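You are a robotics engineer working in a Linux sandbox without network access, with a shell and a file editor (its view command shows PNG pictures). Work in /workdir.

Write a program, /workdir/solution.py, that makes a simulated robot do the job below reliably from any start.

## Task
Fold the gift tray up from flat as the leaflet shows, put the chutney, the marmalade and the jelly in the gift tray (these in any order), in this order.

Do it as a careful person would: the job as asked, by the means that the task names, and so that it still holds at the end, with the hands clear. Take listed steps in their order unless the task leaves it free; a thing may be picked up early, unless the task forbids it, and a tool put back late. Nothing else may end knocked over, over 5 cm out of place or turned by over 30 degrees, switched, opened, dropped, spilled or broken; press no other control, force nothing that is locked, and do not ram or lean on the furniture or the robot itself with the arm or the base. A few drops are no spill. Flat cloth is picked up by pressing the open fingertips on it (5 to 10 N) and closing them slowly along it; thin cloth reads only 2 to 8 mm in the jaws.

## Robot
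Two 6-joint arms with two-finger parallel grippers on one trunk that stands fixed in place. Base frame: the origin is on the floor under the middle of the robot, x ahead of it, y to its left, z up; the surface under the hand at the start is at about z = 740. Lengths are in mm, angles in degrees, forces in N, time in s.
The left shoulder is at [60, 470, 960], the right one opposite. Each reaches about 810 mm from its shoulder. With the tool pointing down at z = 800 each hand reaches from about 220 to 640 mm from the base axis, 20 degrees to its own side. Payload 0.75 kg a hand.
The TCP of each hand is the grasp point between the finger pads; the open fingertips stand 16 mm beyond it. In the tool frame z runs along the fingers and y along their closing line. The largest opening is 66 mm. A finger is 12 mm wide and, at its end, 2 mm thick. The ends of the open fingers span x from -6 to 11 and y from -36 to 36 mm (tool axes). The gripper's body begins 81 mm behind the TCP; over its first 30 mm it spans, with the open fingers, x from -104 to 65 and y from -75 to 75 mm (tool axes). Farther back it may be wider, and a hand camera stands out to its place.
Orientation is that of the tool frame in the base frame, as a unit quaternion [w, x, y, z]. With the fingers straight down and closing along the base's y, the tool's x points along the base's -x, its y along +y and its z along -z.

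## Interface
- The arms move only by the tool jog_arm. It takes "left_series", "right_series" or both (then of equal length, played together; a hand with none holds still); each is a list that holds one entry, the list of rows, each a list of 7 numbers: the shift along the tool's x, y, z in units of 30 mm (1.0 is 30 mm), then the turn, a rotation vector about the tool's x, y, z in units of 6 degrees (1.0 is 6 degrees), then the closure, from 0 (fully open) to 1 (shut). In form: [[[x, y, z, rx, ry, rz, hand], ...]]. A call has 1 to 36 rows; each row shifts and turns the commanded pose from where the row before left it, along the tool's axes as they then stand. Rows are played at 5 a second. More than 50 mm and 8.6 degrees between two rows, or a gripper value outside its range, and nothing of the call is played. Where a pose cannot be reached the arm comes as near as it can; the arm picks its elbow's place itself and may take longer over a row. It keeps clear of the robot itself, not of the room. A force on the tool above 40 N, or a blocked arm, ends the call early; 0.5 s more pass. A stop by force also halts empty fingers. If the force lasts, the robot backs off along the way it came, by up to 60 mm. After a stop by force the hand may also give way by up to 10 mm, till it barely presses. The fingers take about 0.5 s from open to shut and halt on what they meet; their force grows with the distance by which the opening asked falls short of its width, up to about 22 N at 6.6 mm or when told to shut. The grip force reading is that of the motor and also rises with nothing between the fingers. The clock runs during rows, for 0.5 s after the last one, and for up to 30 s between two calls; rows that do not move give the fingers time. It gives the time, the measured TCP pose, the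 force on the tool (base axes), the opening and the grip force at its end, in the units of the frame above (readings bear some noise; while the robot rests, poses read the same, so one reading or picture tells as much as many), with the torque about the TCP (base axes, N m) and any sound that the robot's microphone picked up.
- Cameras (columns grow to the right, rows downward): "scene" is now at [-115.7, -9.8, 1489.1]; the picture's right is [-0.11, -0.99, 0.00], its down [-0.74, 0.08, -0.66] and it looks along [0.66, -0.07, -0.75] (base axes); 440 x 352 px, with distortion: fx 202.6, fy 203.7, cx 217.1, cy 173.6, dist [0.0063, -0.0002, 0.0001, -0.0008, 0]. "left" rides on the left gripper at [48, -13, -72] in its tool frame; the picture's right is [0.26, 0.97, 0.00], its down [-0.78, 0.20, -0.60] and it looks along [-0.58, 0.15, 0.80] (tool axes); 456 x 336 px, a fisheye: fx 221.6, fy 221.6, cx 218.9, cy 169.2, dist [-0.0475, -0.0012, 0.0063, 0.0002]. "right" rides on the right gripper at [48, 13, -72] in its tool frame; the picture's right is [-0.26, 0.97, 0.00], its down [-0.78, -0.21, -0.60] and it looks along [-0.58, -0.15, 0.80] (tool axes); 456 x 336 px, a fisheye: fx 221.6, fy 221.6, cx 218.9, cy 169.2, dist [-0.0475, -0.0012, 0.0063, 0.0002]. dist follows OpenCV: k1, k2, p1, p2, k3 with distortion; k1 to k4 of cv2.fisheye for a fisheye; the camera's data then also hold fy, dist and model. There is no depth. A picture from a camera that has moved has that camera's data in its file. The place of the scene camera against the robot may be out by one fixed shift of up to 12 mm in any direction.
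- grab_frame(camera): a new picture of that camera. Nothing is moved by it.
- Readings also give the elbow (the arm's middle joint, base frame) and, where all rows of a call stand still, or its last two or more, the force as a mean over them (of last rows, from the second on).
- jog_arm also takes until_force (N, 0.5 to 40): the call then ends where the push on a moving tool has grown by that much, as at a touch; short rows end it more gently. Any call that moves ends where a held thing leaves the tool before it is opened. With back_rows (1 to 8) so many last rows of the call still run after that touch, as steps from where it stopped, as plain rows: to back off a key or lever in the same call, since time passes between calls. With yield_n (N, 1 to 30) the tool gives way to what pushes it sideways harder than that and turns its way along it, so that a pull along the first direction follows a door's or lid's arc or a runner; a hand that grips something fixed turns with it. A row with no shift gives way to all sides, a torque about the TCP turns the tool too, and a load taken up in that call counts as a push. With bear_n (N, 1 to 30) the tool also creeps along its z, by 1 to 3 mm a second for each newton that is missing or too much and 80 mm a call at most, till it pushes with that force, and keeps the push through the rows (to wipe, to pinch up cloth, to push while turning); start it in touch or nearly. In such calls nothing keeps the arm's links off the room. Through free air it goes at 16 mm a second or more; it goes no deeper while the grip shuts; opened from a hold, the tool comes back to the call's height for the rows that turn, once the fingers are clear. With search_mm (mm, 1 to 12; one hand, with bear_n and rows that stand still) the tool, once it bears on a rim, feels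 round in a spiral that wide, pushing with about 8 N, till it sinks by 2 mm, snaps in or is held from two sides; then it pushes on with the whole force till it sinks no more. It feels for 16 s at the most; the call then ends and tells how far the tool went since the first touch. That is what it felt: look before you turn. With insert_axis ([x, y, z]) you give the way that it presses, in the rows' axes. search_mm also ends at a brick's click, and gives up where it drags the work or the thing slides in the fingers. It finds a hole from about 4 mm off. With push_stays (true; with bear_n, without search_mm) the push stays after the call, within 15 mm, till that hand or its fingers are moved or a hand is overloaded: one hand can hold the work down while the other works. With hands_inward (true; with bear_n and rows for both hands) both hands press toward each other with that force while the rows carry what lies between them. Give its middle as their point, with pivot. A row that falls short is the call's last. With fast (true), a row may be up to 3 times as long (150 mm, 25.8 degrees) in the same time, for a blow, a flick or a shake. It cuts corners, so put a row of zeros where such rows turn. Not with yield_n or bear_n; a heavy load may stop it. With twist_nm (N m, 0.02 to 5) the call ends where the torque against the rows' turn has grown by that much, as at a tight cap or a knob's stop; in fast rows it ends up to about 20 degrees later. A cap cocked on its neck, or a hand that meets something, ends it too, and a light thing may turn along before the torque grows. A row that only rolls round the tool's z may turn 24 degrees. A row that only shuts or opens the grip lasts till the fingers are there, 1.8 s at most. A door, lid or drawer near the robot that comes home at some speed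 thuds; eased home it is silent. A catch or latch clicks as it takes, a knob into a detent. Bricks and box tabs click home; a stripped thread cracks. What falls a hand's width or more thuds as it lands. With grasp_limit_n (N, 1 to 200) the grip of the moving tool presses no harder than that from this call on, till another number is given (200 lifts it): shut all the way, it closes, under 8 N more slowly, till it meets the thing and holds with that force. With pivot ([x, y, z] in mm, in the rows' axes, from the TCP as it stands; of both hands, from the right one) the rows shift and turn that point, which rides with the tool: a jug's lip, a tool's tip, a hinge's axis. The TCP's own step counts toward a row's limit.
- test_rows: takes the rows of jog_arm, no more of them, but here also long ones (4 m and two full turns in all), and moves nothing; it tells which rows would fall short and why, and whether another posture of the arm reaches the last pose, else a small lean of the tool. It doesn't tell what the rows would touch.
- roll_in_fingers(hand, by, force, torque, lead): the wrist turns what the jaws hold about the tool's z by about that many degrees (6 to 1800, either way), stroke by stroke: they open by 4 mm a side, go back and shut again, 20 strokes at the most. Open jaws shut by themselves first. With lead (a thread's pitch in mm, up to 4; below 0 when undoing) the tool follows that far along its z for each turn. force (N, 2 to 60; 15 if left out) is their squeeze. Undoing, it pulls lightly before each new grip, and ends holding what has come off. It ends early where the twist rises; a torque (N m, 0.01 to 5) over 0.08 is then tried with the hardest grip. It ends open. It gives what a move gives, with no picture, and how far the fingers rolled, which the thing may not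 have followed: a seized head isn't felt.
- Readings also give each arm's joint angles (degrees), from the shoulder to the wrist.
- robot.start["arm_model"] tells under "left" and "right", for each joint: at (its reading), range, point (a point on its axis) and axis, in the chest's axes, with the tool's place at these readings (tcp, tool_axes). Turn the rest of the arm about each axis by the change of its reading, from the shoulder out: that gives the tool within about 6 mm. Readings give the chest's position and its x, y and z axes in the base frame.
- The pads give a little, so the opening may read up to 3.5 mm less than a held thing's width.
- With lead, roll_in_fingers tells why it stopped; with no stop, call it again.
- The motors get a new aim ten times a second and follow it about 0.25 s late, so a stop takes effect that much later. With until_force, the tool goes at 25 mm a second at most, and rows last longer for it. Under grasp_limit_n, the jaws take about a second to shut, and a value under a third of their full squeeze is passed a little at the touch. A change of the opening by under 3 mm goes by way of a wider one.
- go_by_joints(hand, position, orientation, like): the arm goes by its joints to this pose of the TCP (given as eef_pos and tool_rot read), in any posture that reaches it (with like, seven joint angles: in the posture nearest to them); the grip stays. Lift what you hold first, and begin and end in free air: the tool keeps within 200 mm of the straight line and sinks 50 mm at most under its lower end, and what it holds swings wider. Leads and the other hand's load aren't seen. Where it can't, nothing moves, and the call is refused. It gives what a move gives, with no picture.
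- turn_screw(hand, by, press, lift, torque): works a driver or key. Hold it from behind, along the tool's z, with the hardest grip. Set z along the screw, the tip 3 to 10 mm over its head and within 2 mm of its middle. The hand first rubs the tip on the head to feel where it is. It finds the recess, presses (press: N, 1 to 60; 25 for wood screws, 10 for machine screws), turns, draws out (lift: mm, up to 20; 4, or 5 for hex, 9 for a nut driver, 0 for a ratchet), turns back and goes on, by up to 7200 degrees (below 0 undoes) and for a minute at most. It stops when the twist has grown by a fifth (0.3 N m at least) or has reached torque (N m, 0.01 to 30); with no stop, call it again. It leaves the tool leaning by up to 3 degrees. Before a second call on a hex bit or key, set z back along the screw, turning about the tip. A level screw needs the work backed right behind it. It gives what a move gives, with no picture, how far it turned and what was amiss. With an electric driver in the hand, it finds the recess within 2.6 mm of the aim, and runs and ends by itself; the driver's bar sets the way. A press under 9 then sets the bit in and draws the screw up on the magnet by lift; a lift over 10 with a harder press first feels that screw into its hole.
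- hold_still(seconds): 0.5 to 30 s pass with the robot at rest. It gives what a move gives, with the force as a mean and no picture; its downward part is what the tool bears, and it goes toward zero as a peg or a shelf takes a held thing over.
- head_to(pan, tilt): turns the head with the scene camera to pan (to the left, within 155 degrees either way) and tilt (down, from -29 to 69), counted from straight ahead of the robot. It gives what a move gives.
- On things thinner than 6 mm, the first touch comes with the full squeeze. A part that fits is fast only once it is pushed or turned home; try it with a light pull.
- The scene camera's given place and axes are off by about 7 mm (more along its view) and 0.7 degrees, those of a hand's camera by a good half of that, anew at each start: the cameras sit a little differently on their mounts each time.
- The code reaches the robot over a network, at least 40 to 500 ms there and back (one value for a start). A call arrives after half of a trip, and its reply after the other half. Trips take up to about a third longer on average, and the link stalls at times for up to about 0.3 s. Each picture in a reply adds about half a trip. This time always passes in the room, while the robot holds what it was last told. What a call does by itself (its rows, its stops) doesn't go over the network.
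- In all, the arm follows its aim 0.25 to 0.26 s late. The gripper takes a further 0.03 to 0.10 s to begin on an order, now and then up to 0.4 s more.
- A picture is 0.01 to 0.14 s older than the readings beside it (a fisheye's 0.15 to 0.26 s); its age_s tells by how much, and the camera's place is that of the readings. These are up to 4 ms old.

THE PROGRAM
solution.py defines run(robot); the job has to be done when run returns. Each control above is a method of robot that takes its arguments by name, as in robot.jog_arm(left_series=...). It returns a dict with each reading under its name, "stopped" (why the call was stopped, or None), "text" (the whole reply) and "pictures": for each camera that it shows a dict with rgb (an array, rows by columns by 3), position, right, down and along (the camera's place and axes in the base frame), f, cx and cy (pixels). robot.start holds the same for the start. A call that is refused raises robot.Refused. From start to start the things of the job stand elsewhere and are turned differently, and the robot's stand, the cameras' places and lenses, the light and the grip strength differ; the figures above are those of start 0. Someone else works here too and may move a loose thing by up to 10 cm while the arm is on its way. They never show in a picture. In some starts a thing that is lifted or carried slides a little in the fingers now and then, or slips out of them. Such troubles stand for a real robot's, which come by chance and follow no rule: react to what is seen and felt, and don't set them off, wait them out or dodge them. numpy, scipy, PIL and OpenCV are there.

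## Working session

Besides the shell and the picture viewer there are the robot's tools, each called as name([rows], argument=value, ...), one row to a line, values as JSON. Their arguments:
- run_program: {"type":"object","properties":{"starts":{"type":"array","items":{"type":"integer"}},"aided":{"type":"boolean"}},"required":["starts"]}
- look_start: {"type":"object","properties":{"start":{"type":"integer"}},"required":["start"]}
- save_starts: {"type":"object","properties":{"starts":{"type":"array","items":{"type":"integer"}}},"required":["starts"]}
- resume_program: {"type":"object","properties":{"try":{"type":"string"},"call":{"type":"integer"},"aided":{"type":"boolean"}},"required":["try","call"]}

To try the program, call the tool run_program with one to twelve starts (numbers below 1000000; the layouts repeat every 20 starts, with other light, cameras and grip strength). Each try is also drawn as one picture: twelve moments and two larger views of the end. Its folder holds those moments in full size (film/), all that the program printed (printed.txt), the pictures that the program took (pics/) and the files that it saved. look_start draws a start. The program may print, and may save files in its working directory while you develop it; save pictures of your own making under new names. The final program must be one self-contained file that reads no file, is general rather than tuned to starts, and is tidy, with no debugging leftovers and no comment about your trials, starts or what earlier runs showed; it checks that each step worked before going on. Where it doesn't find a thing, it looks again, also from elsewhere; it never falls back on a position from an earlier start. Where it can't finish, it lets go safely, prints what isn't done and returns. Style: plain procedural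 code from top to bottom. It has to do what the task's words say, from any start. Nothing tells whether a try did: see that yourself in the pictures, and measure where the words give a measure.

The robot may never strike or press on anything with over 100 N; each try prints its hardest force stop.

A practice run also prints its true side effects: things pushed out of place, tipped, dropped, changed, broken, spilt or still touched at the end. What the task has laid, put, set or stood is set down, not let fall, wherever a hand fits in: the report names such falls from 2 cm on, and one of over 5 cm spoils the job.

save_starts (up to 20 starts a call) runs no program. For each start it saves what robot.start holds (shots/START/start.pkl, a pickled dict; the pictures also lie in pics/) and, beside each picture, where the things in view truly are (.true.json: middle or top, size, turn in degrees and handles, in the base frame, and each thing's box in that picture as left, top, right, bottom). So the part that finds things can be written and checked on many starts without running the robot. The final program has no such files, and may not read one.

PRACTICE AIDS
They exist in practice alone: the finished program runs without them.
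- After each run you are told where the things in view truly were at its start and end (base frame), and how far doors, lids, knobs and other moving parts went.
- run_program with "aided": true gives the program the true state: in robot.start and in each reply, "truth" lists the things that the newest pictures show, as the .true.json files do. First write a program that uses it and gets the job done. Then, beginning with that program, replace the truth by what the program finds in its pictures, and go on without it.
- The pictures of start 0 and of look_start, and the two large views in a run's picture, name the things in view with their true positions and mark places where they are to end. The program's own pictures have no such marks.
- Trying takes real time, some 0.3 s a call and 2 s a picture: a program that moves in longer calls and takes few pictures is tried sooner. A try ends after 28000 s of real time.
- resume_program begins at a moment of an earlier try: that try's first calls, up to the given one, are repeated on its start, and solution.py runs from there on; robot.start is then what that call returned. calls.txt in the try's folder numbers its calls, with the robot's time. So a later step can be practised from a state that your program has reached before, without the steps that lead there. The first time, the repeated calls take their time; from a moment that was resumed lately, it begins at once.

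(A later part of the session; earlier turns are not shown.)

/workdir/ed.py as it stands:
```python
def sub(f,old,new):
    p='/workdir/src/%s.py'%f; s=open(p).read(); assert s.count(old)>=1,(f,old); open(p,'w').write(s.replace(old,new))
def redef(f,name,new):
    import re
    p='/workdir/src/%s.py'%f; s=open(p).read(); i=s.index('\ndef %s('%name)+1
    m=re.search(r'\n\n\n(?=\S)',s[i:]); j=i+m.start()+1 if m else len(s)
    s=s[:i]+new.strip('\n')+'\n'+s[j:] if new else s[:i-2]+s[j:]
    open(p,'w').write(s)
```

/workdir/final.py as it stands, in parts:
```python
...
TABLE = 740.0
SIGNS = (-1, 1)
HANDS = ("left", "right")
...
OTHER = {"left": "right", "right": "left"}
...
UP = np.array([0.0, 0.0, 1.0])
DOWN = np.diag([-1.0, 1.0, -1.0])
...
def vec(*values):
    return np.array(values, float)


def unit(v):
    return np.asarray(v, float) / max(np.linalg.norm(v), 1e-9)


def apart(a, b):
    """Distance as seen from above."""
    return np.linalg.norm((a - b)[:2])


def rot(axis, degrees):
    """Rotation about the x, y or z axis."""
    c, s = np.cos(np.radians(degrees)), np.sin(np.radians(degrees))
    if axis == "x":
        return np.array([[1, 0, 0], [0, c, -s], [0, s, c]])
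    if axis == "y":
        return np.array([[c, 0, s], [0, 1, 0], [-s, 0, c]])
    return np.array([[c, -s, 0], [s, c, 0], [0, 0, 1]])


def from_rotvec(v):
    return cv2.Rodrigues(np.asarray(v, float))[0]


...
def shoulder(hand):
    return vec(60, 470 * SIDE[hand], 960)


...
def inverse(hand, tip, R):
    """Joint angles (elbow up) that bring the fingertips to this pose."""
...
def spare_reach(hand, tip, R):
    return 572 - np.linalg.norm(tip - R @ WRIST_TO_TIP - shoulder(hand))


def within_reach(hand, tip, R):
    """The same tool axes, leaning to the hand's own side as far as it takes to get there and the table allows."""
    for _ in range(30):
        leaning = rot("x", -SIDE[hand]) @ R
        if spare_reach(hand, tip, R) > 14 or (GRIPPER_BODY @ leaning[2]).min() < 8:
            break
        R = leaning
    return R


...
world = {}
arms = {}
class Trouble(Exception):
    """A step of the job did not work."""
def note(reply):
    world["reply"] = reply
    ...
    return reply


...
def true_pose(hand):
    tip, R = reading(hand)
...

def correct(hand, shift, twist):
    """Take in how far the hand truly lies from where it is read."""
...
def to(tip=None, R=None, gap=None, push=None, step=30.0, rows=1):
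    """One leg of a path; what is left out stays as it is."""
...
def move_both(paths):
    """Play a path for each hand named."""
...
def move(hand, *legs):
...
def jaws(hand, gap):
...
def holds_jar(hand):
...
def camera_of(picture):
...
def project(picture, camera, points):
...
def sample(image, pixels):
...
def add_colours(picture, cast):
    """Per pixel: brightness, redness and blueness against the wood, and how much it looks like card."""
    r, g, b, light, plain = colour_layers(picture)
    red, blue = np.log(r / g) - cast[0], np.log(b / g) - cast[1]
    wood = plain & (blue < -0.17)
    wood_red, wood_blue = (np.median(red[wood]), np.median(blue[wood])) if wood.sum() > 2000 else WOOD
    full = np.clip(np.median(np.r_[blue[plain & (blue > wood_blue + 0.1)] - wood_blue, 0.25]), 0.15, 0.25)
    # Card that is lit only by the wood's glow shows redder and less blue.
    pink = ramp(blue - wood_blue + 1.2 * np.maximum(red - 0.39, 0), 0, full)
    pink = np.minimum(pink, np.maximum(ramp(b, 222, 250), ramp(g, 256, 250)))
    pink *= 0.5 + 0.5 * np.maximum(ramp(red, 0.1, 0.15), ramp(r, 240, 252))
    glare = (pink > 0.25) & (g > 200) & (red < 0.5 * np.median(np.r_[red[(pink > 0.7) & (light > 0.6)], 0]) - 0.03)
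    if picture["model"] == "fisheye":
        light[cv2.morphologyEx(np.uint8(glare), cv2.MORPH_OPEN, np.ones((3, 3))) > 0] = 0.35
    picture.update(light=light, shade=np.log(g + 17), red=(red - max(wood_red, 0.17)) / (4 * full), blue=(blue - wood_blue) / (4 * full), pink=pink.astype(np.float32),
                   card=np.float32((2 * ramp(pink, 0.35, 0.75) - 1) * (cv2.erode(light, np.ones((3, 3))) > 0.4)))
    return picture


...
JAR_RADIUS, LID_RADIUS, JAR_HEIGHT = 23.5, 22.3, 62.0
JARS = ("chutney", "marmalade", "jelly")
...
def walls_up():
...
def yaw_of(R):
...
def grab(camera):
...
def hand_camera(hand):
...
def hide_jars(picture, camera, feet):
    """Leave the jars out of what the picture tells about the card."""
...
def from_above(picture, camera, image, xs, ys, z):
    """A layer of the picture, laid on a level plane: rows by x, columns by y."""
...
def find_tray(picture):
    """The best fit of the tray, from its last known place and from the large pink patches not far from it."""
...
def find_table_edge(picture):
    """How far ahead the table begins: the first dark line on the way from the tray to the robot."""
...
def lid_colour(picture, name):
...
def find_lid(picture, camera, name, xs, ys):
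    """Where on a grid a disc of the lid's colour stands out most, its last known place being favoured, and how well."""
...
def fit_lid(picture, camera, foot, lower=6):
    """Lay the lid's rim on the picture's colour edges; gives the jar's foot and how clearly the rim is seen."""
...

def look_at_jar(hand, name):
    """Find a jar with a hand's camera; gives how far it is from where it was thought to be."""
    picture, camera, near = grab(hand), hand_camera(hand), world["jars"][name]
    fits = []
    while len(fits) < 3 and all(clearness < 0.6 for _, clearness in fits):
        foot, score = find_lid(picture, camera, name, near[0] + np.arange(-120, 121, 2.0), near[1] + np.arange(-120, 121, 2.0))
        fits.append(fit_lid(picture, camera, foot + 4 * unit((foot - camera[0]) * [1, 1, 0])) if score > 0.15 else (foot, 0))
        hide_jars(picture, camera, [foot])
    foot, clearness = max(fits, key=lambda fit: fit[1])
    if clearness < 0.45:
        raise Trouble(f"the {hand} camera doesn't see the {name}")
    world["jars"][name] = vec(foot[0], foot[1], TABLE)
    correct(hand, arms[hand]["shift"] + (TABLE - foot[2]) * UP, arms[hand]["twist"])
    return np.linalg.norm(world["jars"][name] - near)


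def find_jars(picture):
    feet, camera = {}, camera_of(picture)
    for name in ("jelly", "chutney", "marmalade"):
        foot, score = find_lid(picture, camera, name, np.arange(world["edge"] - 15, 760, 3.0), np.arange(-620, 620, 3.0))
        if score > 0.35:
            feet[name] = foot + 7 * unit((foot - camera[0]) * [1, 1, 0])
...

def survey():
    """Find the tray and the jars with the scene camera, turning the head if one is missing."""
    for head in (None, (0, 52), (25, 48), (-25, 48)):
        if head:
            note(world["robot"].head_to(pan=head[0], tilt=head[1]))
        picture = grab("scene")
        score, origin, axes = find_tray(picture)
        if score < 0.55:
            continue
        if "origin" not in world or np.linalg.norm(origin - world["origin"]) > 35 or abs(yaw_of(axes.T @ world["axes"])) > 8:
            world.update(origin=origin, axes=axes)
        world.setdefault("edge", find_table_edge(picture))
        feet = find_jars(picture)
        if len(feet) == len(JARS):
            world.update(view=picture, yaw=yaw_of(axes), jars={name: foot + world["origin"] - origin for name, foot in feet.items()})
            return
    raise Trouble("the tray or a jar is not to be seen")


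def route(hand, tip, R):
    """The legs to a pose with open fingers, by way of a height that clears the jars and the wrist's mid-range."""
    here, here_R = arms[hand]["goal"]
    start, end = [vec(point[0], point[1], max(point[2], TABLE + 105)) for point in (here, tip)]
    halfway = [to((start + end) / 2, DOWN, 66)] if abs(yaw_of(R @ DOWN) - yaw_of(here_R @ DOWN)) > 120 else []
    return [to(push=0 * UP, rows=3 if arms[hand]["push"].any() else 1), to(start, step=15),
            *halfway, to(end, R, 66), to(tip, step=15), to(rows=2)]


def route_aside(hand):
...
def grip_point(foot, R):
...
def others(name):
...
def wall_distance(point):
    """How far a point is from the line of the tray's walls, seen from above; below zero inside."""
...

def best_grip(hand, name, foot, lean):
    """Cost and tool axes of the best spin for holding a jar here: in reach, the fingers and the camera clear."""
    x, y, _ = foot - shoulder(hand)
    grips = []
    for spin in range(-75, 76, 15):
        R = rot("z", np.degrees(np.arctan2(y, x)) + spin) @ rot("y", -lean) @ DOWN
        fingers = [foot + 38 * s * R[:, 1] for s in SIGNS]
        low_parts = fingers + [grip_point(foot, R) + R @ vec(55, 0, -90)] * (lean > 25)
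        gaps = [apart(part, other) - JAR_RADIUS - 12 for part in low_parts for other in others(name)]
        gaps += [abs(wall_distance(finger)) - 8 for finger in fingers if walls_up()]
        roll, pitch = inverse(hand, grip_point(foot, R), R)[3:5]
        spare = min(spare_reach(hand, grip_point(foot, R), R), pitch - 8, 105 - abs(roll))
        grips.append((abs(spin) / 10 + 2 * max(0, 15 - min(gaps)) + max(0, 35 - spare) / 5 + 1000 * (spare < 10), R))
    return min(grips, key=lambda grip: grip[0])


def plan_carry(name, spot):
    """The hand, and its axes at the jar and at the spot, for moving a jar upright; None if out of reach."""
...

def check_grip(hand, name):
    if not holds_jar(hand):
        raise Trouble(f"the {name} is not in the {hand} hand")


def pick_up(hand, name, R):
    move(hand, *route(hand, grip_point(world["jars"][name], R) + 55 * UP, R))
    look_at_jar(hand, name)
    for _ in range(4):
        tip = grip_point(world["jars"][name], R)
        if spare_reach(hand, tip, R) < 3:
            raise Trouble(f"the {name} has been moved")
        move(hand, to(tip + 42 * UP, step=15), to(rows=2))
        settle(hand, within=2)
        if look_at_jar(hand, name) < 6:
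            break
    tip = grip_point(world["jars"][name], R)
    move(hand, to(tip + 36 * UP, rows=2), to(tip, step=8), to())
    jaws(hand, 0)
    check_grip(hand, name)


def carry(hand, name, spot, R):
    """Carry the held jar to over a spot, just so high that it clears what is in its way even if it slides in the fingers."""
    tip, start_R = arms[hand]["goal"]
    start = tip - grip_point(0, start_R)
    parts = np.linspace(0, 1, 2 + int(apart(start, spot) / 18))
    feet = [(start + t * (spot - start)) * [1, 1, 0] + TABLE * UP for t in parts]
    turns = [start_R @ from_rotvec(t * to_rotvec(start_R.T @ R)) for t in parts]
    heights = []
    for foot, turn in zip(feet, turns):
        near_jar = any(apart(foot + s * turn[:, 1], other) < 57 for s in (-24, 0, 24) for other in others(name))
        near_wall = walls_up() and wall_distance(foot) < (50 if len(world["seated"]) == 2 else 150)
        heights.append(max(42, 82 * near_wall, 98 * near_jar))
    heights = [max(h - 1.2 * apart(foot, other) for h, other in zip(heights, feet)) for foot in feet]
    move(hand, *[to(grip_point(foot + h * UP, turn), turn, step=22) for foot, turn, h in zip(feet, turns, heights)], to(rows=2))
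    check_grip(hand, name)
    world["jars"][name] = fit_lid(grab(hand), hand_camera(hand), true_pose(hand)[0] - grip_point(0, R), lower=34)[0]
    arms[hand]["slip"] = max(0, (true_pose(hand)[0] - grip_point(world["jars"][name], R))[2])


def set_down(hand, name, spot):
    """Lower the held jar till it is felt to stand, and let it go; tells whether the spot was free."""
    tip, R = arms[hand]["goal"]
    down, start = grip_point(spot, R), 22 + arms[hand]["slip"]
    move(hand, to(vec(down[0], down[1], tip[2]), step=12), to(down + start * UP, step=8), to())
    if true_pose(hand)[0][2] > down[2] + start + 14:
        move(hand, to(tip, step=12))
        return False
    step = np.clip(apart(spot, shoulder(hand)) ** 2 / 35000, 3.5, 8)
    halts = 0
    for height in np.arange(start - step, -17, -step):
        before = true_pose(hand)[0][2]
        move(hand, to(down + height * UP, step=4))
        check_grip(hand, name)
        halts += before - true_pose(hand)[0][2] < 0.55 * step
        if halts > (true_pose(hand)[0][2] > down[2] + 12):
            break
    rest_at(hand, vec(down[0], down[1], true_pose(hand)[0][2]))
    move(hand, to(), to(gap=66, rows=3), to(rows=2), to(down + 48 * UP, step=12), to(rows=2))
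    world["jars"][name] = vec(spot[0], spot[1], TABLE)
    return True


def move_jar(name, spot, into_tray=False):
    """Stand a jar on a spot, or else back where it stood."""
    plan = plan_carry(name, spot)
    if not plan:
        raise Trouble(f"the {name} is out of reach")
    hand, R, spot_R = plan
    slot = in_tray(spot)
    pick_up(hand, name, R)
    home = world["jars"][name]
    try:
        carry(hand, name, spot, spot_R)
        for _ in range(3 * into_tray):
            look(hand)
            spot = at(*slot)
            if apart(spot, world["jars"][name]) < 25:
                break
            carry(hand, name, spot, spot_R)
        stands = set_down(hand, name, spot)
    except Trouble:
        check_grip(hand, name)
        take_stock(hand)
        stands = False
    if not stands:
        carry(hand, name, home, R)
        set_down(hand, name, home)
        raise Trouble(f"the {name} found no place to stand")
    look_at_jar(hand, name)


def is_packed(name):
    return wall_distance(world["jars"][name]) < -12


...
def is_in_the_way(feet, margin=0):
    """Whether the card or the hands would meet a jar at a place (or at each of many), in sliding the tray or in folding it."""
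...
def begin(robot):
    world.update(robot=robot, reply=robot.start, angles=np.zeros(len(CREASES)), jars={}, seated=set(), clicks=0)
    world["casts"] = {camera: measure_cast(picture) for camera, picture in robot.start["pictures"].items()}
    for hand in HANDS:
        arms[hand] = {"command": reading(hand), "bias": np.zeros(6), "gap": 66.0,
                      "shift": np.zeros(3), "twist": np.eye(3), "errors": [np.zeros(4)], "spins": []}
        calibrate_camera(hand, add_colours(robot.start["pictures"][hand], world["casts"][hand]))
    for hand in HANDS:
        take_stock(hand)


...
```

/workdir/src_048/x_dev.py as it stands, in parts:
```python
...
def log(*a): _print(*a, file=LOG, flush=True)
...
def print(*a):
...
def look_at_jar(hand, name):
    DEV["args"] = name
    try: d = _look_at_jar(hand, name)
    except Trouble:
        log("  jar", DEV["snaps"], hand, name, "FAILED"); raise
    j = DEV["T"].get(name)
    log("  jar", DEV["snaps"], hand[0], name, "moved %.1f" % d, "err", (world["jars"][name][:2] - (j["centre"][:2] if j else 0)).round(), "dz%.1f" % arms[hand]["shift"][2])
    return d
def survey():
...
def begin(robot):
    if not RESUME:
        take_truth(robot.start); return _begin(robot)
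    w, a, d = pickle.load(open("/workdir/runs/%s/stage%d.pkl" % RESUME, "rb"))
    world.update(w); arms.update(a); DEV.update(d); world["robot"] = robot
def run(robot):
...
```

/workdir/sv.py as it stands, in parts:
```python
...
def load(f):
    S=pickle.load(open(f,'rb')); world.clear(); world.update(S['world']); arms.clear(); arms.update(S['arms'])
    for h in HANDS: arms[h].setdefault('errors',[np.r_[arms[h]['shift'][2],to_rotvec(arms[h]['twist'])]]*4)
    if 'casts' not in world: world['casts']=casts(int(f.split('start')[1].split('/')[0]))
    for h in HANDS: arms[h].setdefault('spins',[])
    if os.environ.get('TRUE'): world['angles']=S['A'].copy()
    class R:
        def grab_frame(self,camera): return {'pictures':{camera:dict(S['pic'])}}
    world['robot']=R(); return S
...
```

View /workdir/v/a.png

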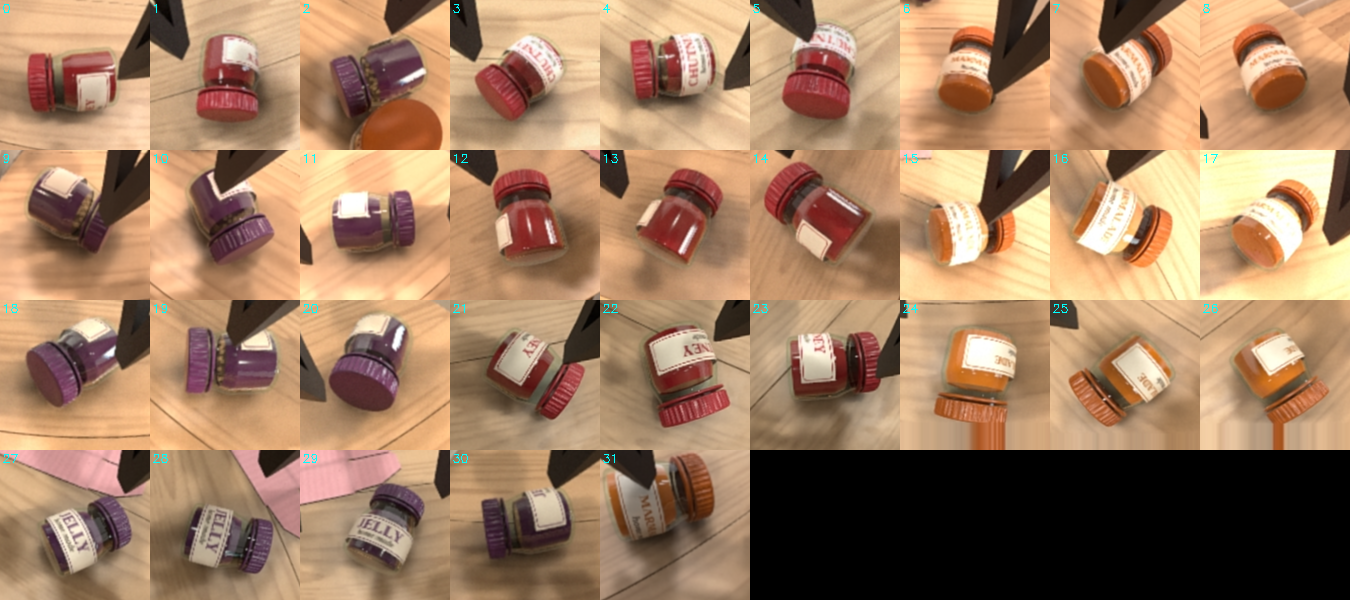

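```bash
cd /workdir; cat > ly.py <<'E'
def jar_edges(axis, sight):
    """Points (from the jar's middle) and outward ways of the edges that a lying jar shows to a camera at this offset."""
    side = unit(np.cross(axis, sight))
    front = np.cross(side, axis)
    marks = [(s, 22.5, a, 0) for s in (-24, -18, -12, -6, 0, 21, 25, 29) for a in (-81, 81)]
    marks += [(19, LID_RADIUS, a, -1) for a in range(-60, 61, 12)]
    marks += [(s, r, a + 180 * (sight @ axis / s > 1), np.sign(s)) for s, r in ((-29, 20.5), (30.5, 22)) for a in range(-75, 76, 15)]
    s, r, a, out = np.array(marks).T[..., None]
    radial = np.cos(np.radians(a)) * front + np.sin(np.radians(a)) * side
    ways = np.where(out, np.cross(np.cross(axis, radial), sight), radial)
    ways *= np.sign(np.sum(ways * (radial + out * axis), 1, keepdims=True)) / np.linalg.norm(ways, axis=1, keepdims=True)
    return s * axis + r * radial, ways, front


def fit_lying(picture, camera, name, near):
    """Lay a jar on its side on the picture; gives how clearly it is seen, its middle, and the heading of its lid."""
    image, colour = log_colours(picture), np.minimum(lid_colour(picture, name), 0.6)

    def best_place(middle, heading, step, n):
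        axis = rot("z", heading)[:, 0]
        points, ways, front = jar_edges(axis, camera[0] - middle)
        middles = (middle + step * np.mgrid[-n:n + 1, -n:n + 1, 0:1].reshape(3, -1).T)[:, None]
        band = np.array([from_rotvec(a * axis) @ front for a in np.linspace(-0.9, 0.9, 7)])
        lid, neck, label = [project(picture, camera, middles + s * axis + r * band) for s, r in ((25, 22), (14, 19), (-12, 23))]
        dark = (sample(image[..., 0], label) - sample(image[..., 0], neck)).mean(1)
        score = edge_strength(picture, camera, image, middles + points, (1 + step / 2) * ways).mean(1) + W[0] * (sample(colour, lid).mean(1) - 0.6) + W[1] * (np.minimum(dark, 0.5) - 0.5)
        return score.max(), middles[np.argmax(score), 0], heading

    fits = [best_place(near + JAR_RADIUS * UP, heading, 3, 18) for heading in range(0, 360, 12)]
    fits = sorted(fits, key=lambda fit: fit[0])[-5:]
    return max((best_place(middle, heading + turn, 1.2, 4) for _, middle, heading in fits for turn in (-8, -4, 0, 4, 8)), key=lambda fit: fit[0])


def log_colours(picture):
    return np.log(cv2.GaussianBlur(picture["rgb"].astype(np.float32), (0, 0), 0.9) + 20)


def edge_strength(picture, camera, image, points, across):
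    inside, outside = [sample(image, project(picture, camera, points + s * across)) for s in SIGNS]
    return np.sqrt(np.minimum(np.linalg.norm(inside - outside, axis=2), 0.8))
E
cat > t39.py <<'E'
from sv import *
import lib,time
exec(open('ly.py').read()); W=eval(sys.argv[1])
H={('183','chutney'):-20,('183','marmalade'):-59,('183','jelly'):123,('188','chutney'):-129,('188','marmalade'):170,('188','jelly'):-35,('179','chutney'):137,('179','marmalade'):-8,('179','jelly'):-123}
def one(f,fix):
    S=load(f); h=S['cam']; n=S['args']
    if fix: arms[h]['shift']=2*UP
    P=grab(h); cam=hand_camera(h); near=world['jars'][n]
    foot,sc=find_lid(P,cam,n,near[0]+np.arange(-120,121,2.),near[1]+np.arange(-120,121,2.))
    ft,cl=fit_lid(P,cam,foot+4*unit((foot-cam[0])*[1,1,0]))
    s,m,hd=fit_lying(P,cam,n,foot)
    return S,n,sc,cl,ft,s,m,hd
for i,f in enumerate(pickle.load(open('lying.pkl','rb'))):
    S,n,sc,cl,ft,s,m,hd=one(f,1); t=H.get((f[14:17],n)) if '050' in f else None
    print(i,n[:3],'disc %.2f rim %.2f dz%3.0f | %.2f'%(sc,cl,ft[2]-TABLE,s),(m-S['T'][n]['centre'])[:2].round().astype(int),(hd-t+180)%360-180 if t is not None else '(%d)'%hd)
if len(sys.argv)>2:
    R=[]
    for f in sorted(glob.glob('runs/04[48]_*/snap_*.pkl'))[::int(sys.argv[2])]:
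        S=pickle.load(open(f,'rb'))
        if S['by'].startswith('look_at_jar') and S['T'][S['args']].get('tilt',0)<10:
            S,n,sc,cl,ft,s,m,hd=one(f,0); R.append((s-cl,s,cl,sc,n,f[5:]))
    print(len(R),max(r[1] for r in R)); [print('%.2f %.2f %.2f %.2f %s %s'%r) for r in sorted(R)[-6:]]
E
time python3 t39.py "(0.3,0.2)" 3
```

```text
0 chu disc 0.71 rim 0.61 dz  2 | 0.68 [-6  1] (104)
1 chu disc 0.58 rim 0.62 dz -7 | 0.64 [-4 -3] (160)
2 jel disc 0.60 rim 0.59 dz -8 | 0.55 [-1 -2] (144)
3 chu disc 0.57 rim 0.63 dz -8 | 0.64 [-2  3] 3
4 chu disc 0.57 rim 0.59 dz  6 | 0.66 [-1  3] 3
5 chu disc 0.63 rim 0.59 dz -8 | 0.62 [-4  2] 3
6 mar disc 0.76 rim 0.53 dz -6 | 0.60 [2 1] 0
7 mar disc 0.40 rim 0.55 dz  3 | 0.62 [4 2] 0
8 mar disc 0.71 rim 0.59 dz  6 | 0.71 [2 4] 0
9 jel disc 0.39 rim 0.55 dz -7 | 0.50 [13  6] -77
10 jel disc 0.74 rim 0.54 dz -2 | 0.52 [3 0] 3
11 jel disc 0.81 rim 0.56 dz  8 | 0.65 [2 1] 3
12 chu disc 0.60 rim 0.56 dz -7 | 0.69 [ 2 -2] 0
13 chu disc 0.57 rim 0.61 dz -8 | 0.68 [ 3 -4] 0
14 chu disc 0.58 rim 0.56 dz -7 | 0.72 [ 3 -3] 0
15 mar disc 0.39 rim 0.55 dz -6 | 0.49 [4 2] -49
16 mar disc 0.39 rim 0.60 dz -8 | 0.65 [-7  1] -1
17 mar disc 0.38 rim 0.57 dz -7 | 0.61 [-9  7] -5
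18 jel disc 0.58 rim 0.59 dz  3 | 0.65 [-1 -1] 1
19 jel disc 0.67 rim 0.52 dz  5 | 0.57 [ 2 -1] 1
20 jel disc 0.58 rim 0.53 dz -1 | 0.70 [-6  1] 1
21 chu disc 0.59 rim 0.60 dz -6 | 0.72 [ 1 -8] -3
22 chu disc 0.54 rim 0.64 dz -8 | 0.73 [ 1 -6] -3
23 chu disc 0.39 rim 0.63 dz -4 | 0.74 [ 0 -8] -7
24 mar disc 0.62 rim 0.52 dz  3 | 0.72 [-4 -2] -2
25 mar disc 0.57 rim 0.61 dz -8 | 0.70 [-4 -2] -6
26 mar disc 0.85 rim 0.55 dz -8 | 0.66 [-3 -2] -6
27 jel disc 0.32 rim 0.63 dz -7 | 0.70 [ 1 -9] -1
28 jel disc 0.33 rim 0.59 dz  7 | 0.71 [ -1 -11] 3
29 jel disc 0.25 rim 0.57 dz  5 | 0.67 [-1 -9] -1
30 jel disc 0.48 rim 0.57 dz  2 | 0.70 [1 0] (104)
31 mar disc 0.67 rim 0.58 dz -6 | 0.65 [2 8] (252)
112 0.5383041
-0.15 0.51 0.66 1.32 jelly 048_start188/snap_081.pkl
-0.14 0.49 0.63 1.17 marmalade 048_start182/snap_072.pkl
-0.13 0.45 0.58 1.28 jelly 048_start190/snap_095.pkl
-0.13 0.46 0.59 1.30 jelly 048_start189/snap_068.pkl
-0.13 0.52 0.64 1.08 marmalade 044_start179/snap_064.pkl
0.03 0.45 0.42 0.57 marmalade 044_start179/snap_067.pkl
real	2m36.394s
user	2m28.924s
sys	0m9.160s
```

```bash
cd /workdir; python3 - <<'E'
from ed import *
redef('e_look','fit_lid','''
def edge_strength(picture, camera, points, across):
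    """How much the colour changes across these points."""
    inside, outside = [sample(picture["tones"], project(picture, camera, points + s * across)) for s in SIGNS]
    return np.sqrt(np.minimum(np.linalg.norm(inside - outside, axis=2), 0.8))


def fit_lid(picture, camera, foot, lower=6):
    """Lay an upright jar's rim on the picture's colour edges; gives the jar's foot and how clearly the rim is seen."""
    ways = np.array([rot("z", a)[0] for a in range(0, 360, 8)])
    weight = np.where(ways @ (camera[0] - foot) < JAR_RADIUS, 1, 0.3)
    for step, blur, levels in ((2.0, 1.8, lower // 2), (0.6, 1.2, 3)):
        feet = foot + step * np.mgrid[-6:7, -6:7, -levels:4].reshape(3, -1).T
        clearness = edge_strength(picture, camera, feet[:, None] + JAR_HEIGHT * UP + LID_RADIUS * ways, blur * ways) @ weight / weight.sum()
        foot = feet[np.argmax(clearness)]
    return foot, clearness.max()


def fit_heading(picture, camera, colour, middle, heading, step, n):
    """The best place near this one for a jar lying with its lid this way: by its outline, its lid's colour and its dark neck."""
    axis, sight = rot("z", heading)[:, 0], camera[0] - middle
    side = unit(np.cross(axis, sight))

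    def radial(degrees):
        return np.cos(np.radians(degrees)) * np.cross(side, axis) + np.sin(np.radians(degrees)) * side

    marks = [(along, 22.5, a, 0) for along in (-24, -18, -12, -6, 0, 21, 25, 29) for a in (-81, 81)]
    marks += [(19, LID_RADIUS, a, -1) for a in range(-60, 61, 12)]
    marks += [(along, r, a + 180 * (sight @ axis / along > 1), np.sign(along)) for along, r in ((-29, 20.5), (30.5, 22)) for a in range(-75, 76, 15)]
    along, r, a, end = np.array(marks).T[..., None]
    ways = np.where(end, np.cross(radial(a + 90), sight), radial(a))
    ways *= (1 + step / 2) / np.linalg.norm(ways, axis=1, keepdims=True)
    middles = (middle + step * np.mgrid[-n:n + 1, -n:n + 1, 0:1].reshape(3, -1).T)[:, None]
    band = radial(np.linspace(-52, 52, 7)[:, None])
    lid, neck, label = [project(picture, camera, middles + s * axis + radius * band) for s, radius in ((25, 22), (14, 19), (-12, 23))]
    darker = (sample(picture["tones"], label) - sample(picture["tones"], neck))[..., 0].mean(1)
    score = edge_strength(picture, camera, middles + along * axis + r * radial(a), ways).mean(1)
    score += 0.3 * np.minimum(sample(colour, lid) - 0.6, 0).mean(1) + 0.2 * np.minimum(darker - 0.5, 0)
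    return score.max(), middles[np.argmax(score), 0], heading


def fit_lying(picture, camera, name, near):
    """Lay a jar on its side on the picture; gives how clearly it is seen, its middle, and the heading of its lid."""
    colour = lid_colour(picture, name)
    fits = [fit_heading(picture, camera, colour, near + JAR_RADIUS * UP, heading, 3, 18) for heading in range(0, 360, 12)]
    fits = [fit_heading(picture, camera, colour, middle, heading + turn, 1.2, 4)
            for _, middle, heading in sorted(fits, key=lambda fit: fit[0])[-5:] for turn in range(-8, 9, 4)]
    return max(fits, key=lambda fit: fit[0])
''')
redef('e_look','look_at_jar','''
def look_at_jar(hand, name):
    """Find a jar, upright or lying, with a hand's camera; gives how far it is from where it was thought to be."""
    picture, camera, near = grab(hand), hand_camera(hand), world["jars"][name]
    rest, fits = copy.deepcopy(picture), []
    while len(fits) < 3 and all(clearness < 0.6 for _, clearness in fits):
        foot, score = find_lid(rest, camera, name, near[0] + np.arange(-120, 121, 2.0), near[1] + np.arange(-120, 121, 2.0))
        fits.append(fit_lid(picture, camera, foot + 4 * unit((foot - camera[0]) * [1, 1, 0])) if score > 0.15 else (foot, 0))
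        hide_jars(rest, camera, [foot])
    foot, clearness = max(fits, key=lambda fit: fit[1])
    lying, middle, heading = fit_lying(picture, camera, name, on_table(fits[0][0])) if clearness < 0.7 else (0, None, None)
    if lying > max(0.48, clearness - 0.08):
        world["jars"][name], world["lying"][name] = on_table(middle), rot("z", heading)[:, 0]
    elif clearness > 0.45:
        world["jars"][name] = on_table(foot)
        world["lying"].pop(name, None)
        correct(hand, arms[hand]["shift"] + (TABLE - foot[2]) * UP, arms[hand]["twist"])
    else:
        raise Trouble(f"the {hand} camera doesn't see the {name}")
    return apart(world["jars"][name], near)
''')
redef('e_look','survey','''
def survey():
    """Find the tray and the jars with the scene camera, turning the head if one is missing."""
    missing = {"tray", *JARS}
    for head in (None, (0, 52), (25, 48), (-25, 48)):
        if head:
            note(world["robot"].head_to(pan=head[0], tilt=head[1]))
        picture = grab("scene")
        score, origin, axes = find_tray(picture)
        if score < 0.55:
            continue
        if "origin" not in world or apart(origin, world["origin"]) > 35 or abs(yaw_of(axes.T @ world["axes"])) > 8:
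            world.update(origin=origin, axes=axes)
        world.setdefault("edge", find_table_edge(picture))
        feet = find_jars(picture)
        world["jars"].update({name: foot + world["origin"] - origin for name, foot in feet.items()})
        world.update(view=picture, yaw=yaw_of(axes))
        missing -= {"tray", *feet, *world["lying"]}
        if not missing:
            return
    # A jar that has been seen before is looked for again by the hand that takes it.
    if missing - set(world["jars"]):
        raise Trouble("the tray or a jar is not to be seen")
''')
sub('a_kin','import re\n','import copy\nimport re\n')
sub('a_kin','''def rot(axis''','''def on_table(point):
    return vec(point[0], point[1], TABLE)


def rot(axis''')
sub('a_kin','''def within_reach(''','''def ease(hand, tip, R):
    """How far a pose is from the end of the arm's reach (mm) and from the wrist's awkward angles (degrees)."""
    roll, pitch = inverse(hand, tip, R)[3:5]
    return min(spare_reach(hand, tip, R), pitch - 8, 105 - abs(roll))


def bearing(hand, point):
    """The direction from the shoulder to a point, in degrees."""
    x, y, _ = point - shoulder(hand)
    return np.degrees(np.arctan2(y, x))


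def within_reach(''')
sub('d_model','''    picture.update(light=light, shade=np.log(g + 17), red=(red - max(wood_red, 0.17)) / (4 * full), blue=(blue - wood_blue) / (4 * full), pink=pink.astype(np.float32),
''','''    picture.update(light=light, shade=np.log(g + 17), tones=np.log(cv2.GaussianBlur(np.float32(picture["rgb"]), (0, 0), 0.9) + 20),
                   red=(red - max(wood_red, 0.17)) / (4 * full), blue=(blue - wood_blue) / (4 * full), pink=np.float32(pink),
''')
sub('f_hands','''def route(hand, tip, R):
    """The legs to a pose with open fingers, by way''','''def route(hand, tip, R, gap=66):
    """The legs to a pose, by way''')
sub('f_hands','DOWN, 66)]','DOWN, gap)]')
sub('f_hands','to(end, R, 66)','to(end, R, gap)')
redef('g_jars','best_grip','''
def best_grip(hand, name, foot, lean):
    """Cost and tool axes of the best spin for holding a jar here: in reach, the fingers and the camera clear."""
    grips = []
    for spin in range(-75, 76, 15):
        R = rot("z", bearing(hand, foot) + spin) @ rot("y", -lean) @ DOWN
        fingers = [foot + 38 * s * R[:, 1] for s in SIGNS]
        low_parts = fingers + [grip_point(foot, R) + R @ vec(55, 0, -90)] * (lean > 25)
        gaps = [apart(part, other) - JAR_RADIUS - 12 for part in low_parts for other in others(name)]
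        gaps += [abs(wall_distance(finger)) - 8 for finger in fingers if walls_up()]
        spare = ease(hand, grip_point(foot, R), R)
        grips.append((abs(spin) / 10 + 2 * max(0, 15 - min(gaps)) + max(0, 35 - spare) / 5 + 1000 * (spare < 10), R))
    return min(grips, key=lambda grip: grip[0])
''')
redef('g_jars','check_grip','''
def check_grip(hand, name):
    if not holds_jar(hand):
        # It counts as fallen over till it is seen to stand.
        world["jars"][name] = on_table(true_pose(hand)[0])
        world["lying"].setdefault(name, rot("z", bearing(hand, world["jars"][name]))[:, 0])
        raise Trouble(f"the {name} is not in the {hand} hand")
''')
sub('g_jars','''            break
    tip = grip_point(world["jars"][name], R)
''','''            break
    if name in world["lying"]:
        raise Trouble(f"the {name} lies on its side")
    tip = grip_point(world["jars"][name], R)
''')
sub('g_jars','[(start + t * (spot - start)) * [1, 1, 0] + TABLE * UP for t in parts]','[on_table(start + t * (spot - start)) for t in parts]')
sub('g_jars','vec(spot[0], spot[1], TABLE)','on_table(spot)')
sub('g_jars','''    return wall_distance(world["jars"][name]) < -12''','''    return wall_distance(world["jars"][name]) < -12 and name not in world["lying"]''')
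sub('g_jars','''    """Stand a jar on a spot, or else back where it stood."""
''','''    """Stand a jar on a spot, or else back where it stood."""
    stand_up(name)
''')
sub('g_jars','''def move_jar(''','''def lying_grip(name):
    """The hand, and its axes, for taking a lying jar across its body, leaning no more than the reach asks for."""
    place, axis = world["jars"][name], world["lying"][name]
    hand = min(HANDS, key=lambda hand: apart(place, shoulder(hand)))
    outward = rot("z", bearing(hand, place))[:, 0]
    for lean in np.arange(0, 1, 0.04):
        z = unit(lean * outward - UP)
        y = unit(np.cross(axis if axis @ outward > 0 else -axis, z))
        R = np.c_[np.cross(y, z), y, z]
        if spare_reach(hand, place + 15 * UP, R) > 25:
            break
    return hand, R


def plan_turn(hand, name):
    """A free spot, and level axes there, with room on both sides for the hand to swing a jar upright."""
    plans = []
    for spot in free_spots(name, 10, 520)[::3]:
        for spin in (-90, -65, 65, 90):
            level = rot("z", bearing(hand, spot) + spin)
            swept = [spot + along * level[:, 0] for along in (-140, -70, 70, 140)]
            room = [apart(part, other) - 60 for part in swept for other in others(name)]
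            room += [min(wall_distance(part) - 30, 520 - part[0]) for part in swept]
            spare = min(ease(hand, spot + 20 * UP, level @ rot("y", -lean) @ DOWN) for lean in (55, 10, -30))
            plans.append((min(*room, 40) + 10 * min(spare, 22), spot, level))
    return max(plans, key=lambda plan: plan[0])[1:]


def stand_up(name):
    """If a jar lies on its side, lay it on a free spot, take it again with the hand leaning to its lid, and swing it upright."""
    for _ in range(3):
        if name in world["lying"]:
            hand, R = lying_grip(name)
            move_both({hand: route(hand, world["jars"][name] + 80 * UP, R), OTHER[hand]: route_aside(OTHER[hand])})
            look_at_jar(hand, name)
    if name not in world["lying"]:
        return
    place, axis = world["jars"][name], world["lying"][name]

    def across(place, R, height=0):
        return place + (JAR_RADIUS + height) * UP + min(12, 20 - 35 * abs(R[2, 1])) * R[:, 2]

    def finger_room(place):
        return min([8] + [wall_distance(place + 36 * s * R[:, 1]) * np.sign(wall_distance(place)) for s in SIGNS if walls_up()])

    place = max((on_table(place + shift * R[:, 1]) for shift in (0, -8, 8, -16, 16)), key=finger_room)
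    move(hand, to(across(place, R, 48), step=12), to(across(place, R), step=6), to())
    jaws(hand, 0)
    check_grip(hand, name)
    spot, level = plan_turn(hand, name)
    lid_side = -np.sign(axis @ R[:, 0])
    leans = np.degrees(np.arcsin(lid_side * axis @ R[:, 2])), 12.5 - 42.5 * lid_side, 12.5 + 42.5 * lid_side
    laid, first, last = [level @ rot("y", -lean) @ DOWN for lean in leans]
    move(hand, *route(hand, across(spot, laid, 20), laid, 0), to(across(spot, laid, 1), step=5), to())
    move(hand, to(gap=66, rows=3), to(across(spot, first), first), to())
    jaws(hand, 0)
    check_grip(hand, name)
    move(hand, to(across(spot, first, 30), step=10), to(across(spot, last, 35), last), to())
    arms[hand]["slip"] = 0
    if not set_down(hand, name, spot - 15 * UP):
        raise Trouble(f"the {name} found no place to stand")
    del world["lying"][name]


def move_jar(''')
redef('h_room','park','''
def free_spots(name, margin, farthest):
    """Spots of bare table for a jar, beside the work place; the best come first."""
    feet, picture = world["jars"], world["view"]
    xs, ys = np.arange(max(world["edge"] + 50, 280), 760, 15), np.arange(min([-345] + [foot[1] for foot in feet.values()]), 480, 15)
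    covered = from_above(picture, camera_of(picture), picture["pink"] * (picture["light"] > 0.5), xs, ys, TABLE).ravel() > 0.25
    grid = np.array([(x, y, TABLE) for x in xs for y in ys])
    clutter = grid[covered & ~is_in_the_way(grid, 25)]

    def cost(spot):
        stretch = min(apart(spot, shoulder(hand)) for hand in HANDS) - 550
        return apart(spot, feet[name]) + max(0, 350 - spot[0]) + 8 * np.sum(np.linalg.norm(clutter - spot, axis=1) < 120) + 5 * max(0, stretch)

    spots = grid[~is_in_the_way(grid, margin) & (grid[:, 0] < farthest)]
    return sorted((spot for spot in spots if all(apart(spot, other) > 65 + margin for other in others(name))), key=cost)


def park(name):
    """Stand a jar on the best free spot that is in reach."""
    for spot in free_spots(name, 25, 640) + free_spots(name, 10, 690):
        if plan_carry(name, spot):
            return move_jar(name, spot)
    raise Trouble(f"there is no free place for the {name}")
''')
sub('j_main','jars={}, ','jars={}, lying={}, ')
sub('x_dev','world.update(w); arms','world["lying"] = {}; world.update(w); arms')
sub('x_dev','''"dz%.1f" % arms[hand]["shift"][2])
    return d''','''"dz%.1f" % arms[hand]["shift"][2], "LYING %s" % world["lying"][name] if name in world["lying"] else "")
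    return d''')
s=open('sv.py').read().replace("    if 'casts' not in world","    world.setdefault('lying',{})\n    if 'casts' not in world"); open('sv.py','w').write(s)
E
cat > t40.py <<'E'
from sv import *
for d in sorted(glob.glob('runs/048_*'))+['runs/044_start156','runs/044_start177']:
    st=sorted(glob.glob(d+'/stage*.pkl'),key=lambda f:int(f.split('stage')[1][:-4]))
    w,a,_=pickle.load(open(st[-3],'rb')); world.clear(); world.update(w); arms.update(a); o=[]
    for n in JARS:
        h=min(HANDS,key=lambda h:apart(world['jars'][n],shoulder(h))); spot,level=plan_turn(h,n)
        swept = [spot + along * level[:, 0] for along in (-140, -70, 70, 140)]
        o.append('%s %s %d e%d j%d w%d'%(h[0],spot[:2].astype(int),yaw_of(level),min(ease(h, spot + 20 * UP, level @ rot("y", -lean) @ DOWN) for lean in (55, 10, -30)),min(apart(part, other) for part in swept for other in others(n)),min(wall_distance(p) for p in swept)))
    print(d[-3:],' | '.join(o))
E
time python3 t40.py
```

```text
180 l [360 347] -112 e28 j239 w106 | r [ 360 -327] -39 e23 j133 w146 | r [ 360 -492] -94 e26 j350 w236
181 l [438 374] -104 e35 j629 w117 | r [ 408 -390] -77 e31 j172 w144 | r [ 498 -270] 89 e32 j92 w49
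182 l [340 390] -105 e25 j182 w127 | l [460 345] -82 e32 j121 w88 | r [ 355 -330] -64 e28 j592 w104
183 l [340 317] -118 e27 j542 w94 | r [ 355 -342] -66 e27 j211 w102 | r [ 445 -372] 79 e30 j122 w128
184 l [352 345] -113 e27 j543 w104 | r [ 352 -330] -64 e28 j176 w97 | r [ 457 -345] 82 e32 j130 w91
185 l [475 465] -90 e38 j119 w203 | l [355 330] -115 e28 j170 w99 | r [ 355 -330] -64 e28 j537 w101
186 l [340 361] -111 e25 j563 w114 | r [ 295 -388] -70 e21 j104 w167 | r [ 400 -388] -76 e30 j150 w142
187 l [445 335] -84 e31 j524 w75 | r [ 310 -429] -80 e21 j114 w183 | r [ 415 -429] -83 e31 j107 w179
188 l [355 345] -112 e27 j551 w99 | r [ 460 -345] 82 e32 j124 w98 | r [ 355 -330] -64 e28 j168 w99
189 l [340 336] -115 e26 j670 w114 | r [ 415 -443] -85 e31 j137 w176 | r [ 325 -443] -84 e22 j105 w177
190 l [400 345] -110 e32 j512 w86 | r [ 475 -315] 85 e33 j129 w67 | r [ 355 -330] -64 e28 j130 w107
191 l [355 328] -115 e28 j545 w97 | r [ 325 -286] -30 e22 j98 w153 | r [ 460 -346] 82 e32 j102 w93
156 l [461 420] -97 e37 j551 w157 | r [ 461 -345] 82 e32 j137 w97 | r [ 461 -345] 82 e32 j167 w97
177 l [310 302] -123 e25 j633 w124 | r [ 340 -447] -85 e24 j182 w188 | r [ 460 -432] -84 e36 j167 w171
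real	0m8.084s
user	0m7.114s
sys	0m0.179s
```

```bash
cd /workdir; ls; wc -l src/*.py; cat mk.sh
```

```text
__pycache__
col.npy
col.py
dry.py
e.py
ed.py
ends.py
final.py
fing.py
fing2.py
geo.py
jarsnaps.pkl
jl.py
lg.sh
lib.py
ly.py
lying.pkl
mk.sh
mont.py
old
ortho.py
pics
pv.py
r1.txt
r2.txt
rect.py
runs
sc.py
shots
solution.py
src
src_037
src_040
src_043
src_048
start0
sv.py
sysid.py
sysid2.py
t1.py
t10.py
t11.py
t12.py
t13.py
t14.py
t15.py
t16.py
t17.py
t18.py
t19.py
t2.py
t20.py
t21.py
t22.py
t23.py
t24.py
t25.py
t26.py
t27.py
t28.py
t29.py
t3.py
t30.py
t31.py
t32.py
t33.py
t34.py
t35.py
t36.py
t37.py
t38.py
t39.py
t4.py
t40.py
t5.py
t6.py
t7.py
t8.py
t9.py
top.py
top2.py
v
  122 src/a_kin.py
  170 src/b_move.py
   43 src/c_cam.py
  207 src/d_model.py
  290 src/e_look.py
   64 src/f_hands.py
  216 src/g_jars.py
   99 src/h_room.py
  160 src/i_fold.py
   83 src/j_main.py
  115 src/x_dev.py
   10 src/y1.py
   10 src/y2.py
   30 src/y3.py
 1619 total
# sh mk.sh [STOP-prefix] [RESUME tuple]
cat src/a_kin.py src/b_move.py src/c_cam.py src/d_model.py src/e_look.py src/f_hands.py src/g_jars.py src/h_room.py src/i_fold.py src/j_main.py > final.py
cat final.py src/x_dev.py > solution.py
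echo "STOP = '$1'" >> solution.py
echo "RESUME = ${2:-None}" >> solution.py
[ -n "$3" ] && cat src/$3.py >> solution.py
python3 -m py_compile solution.py
```

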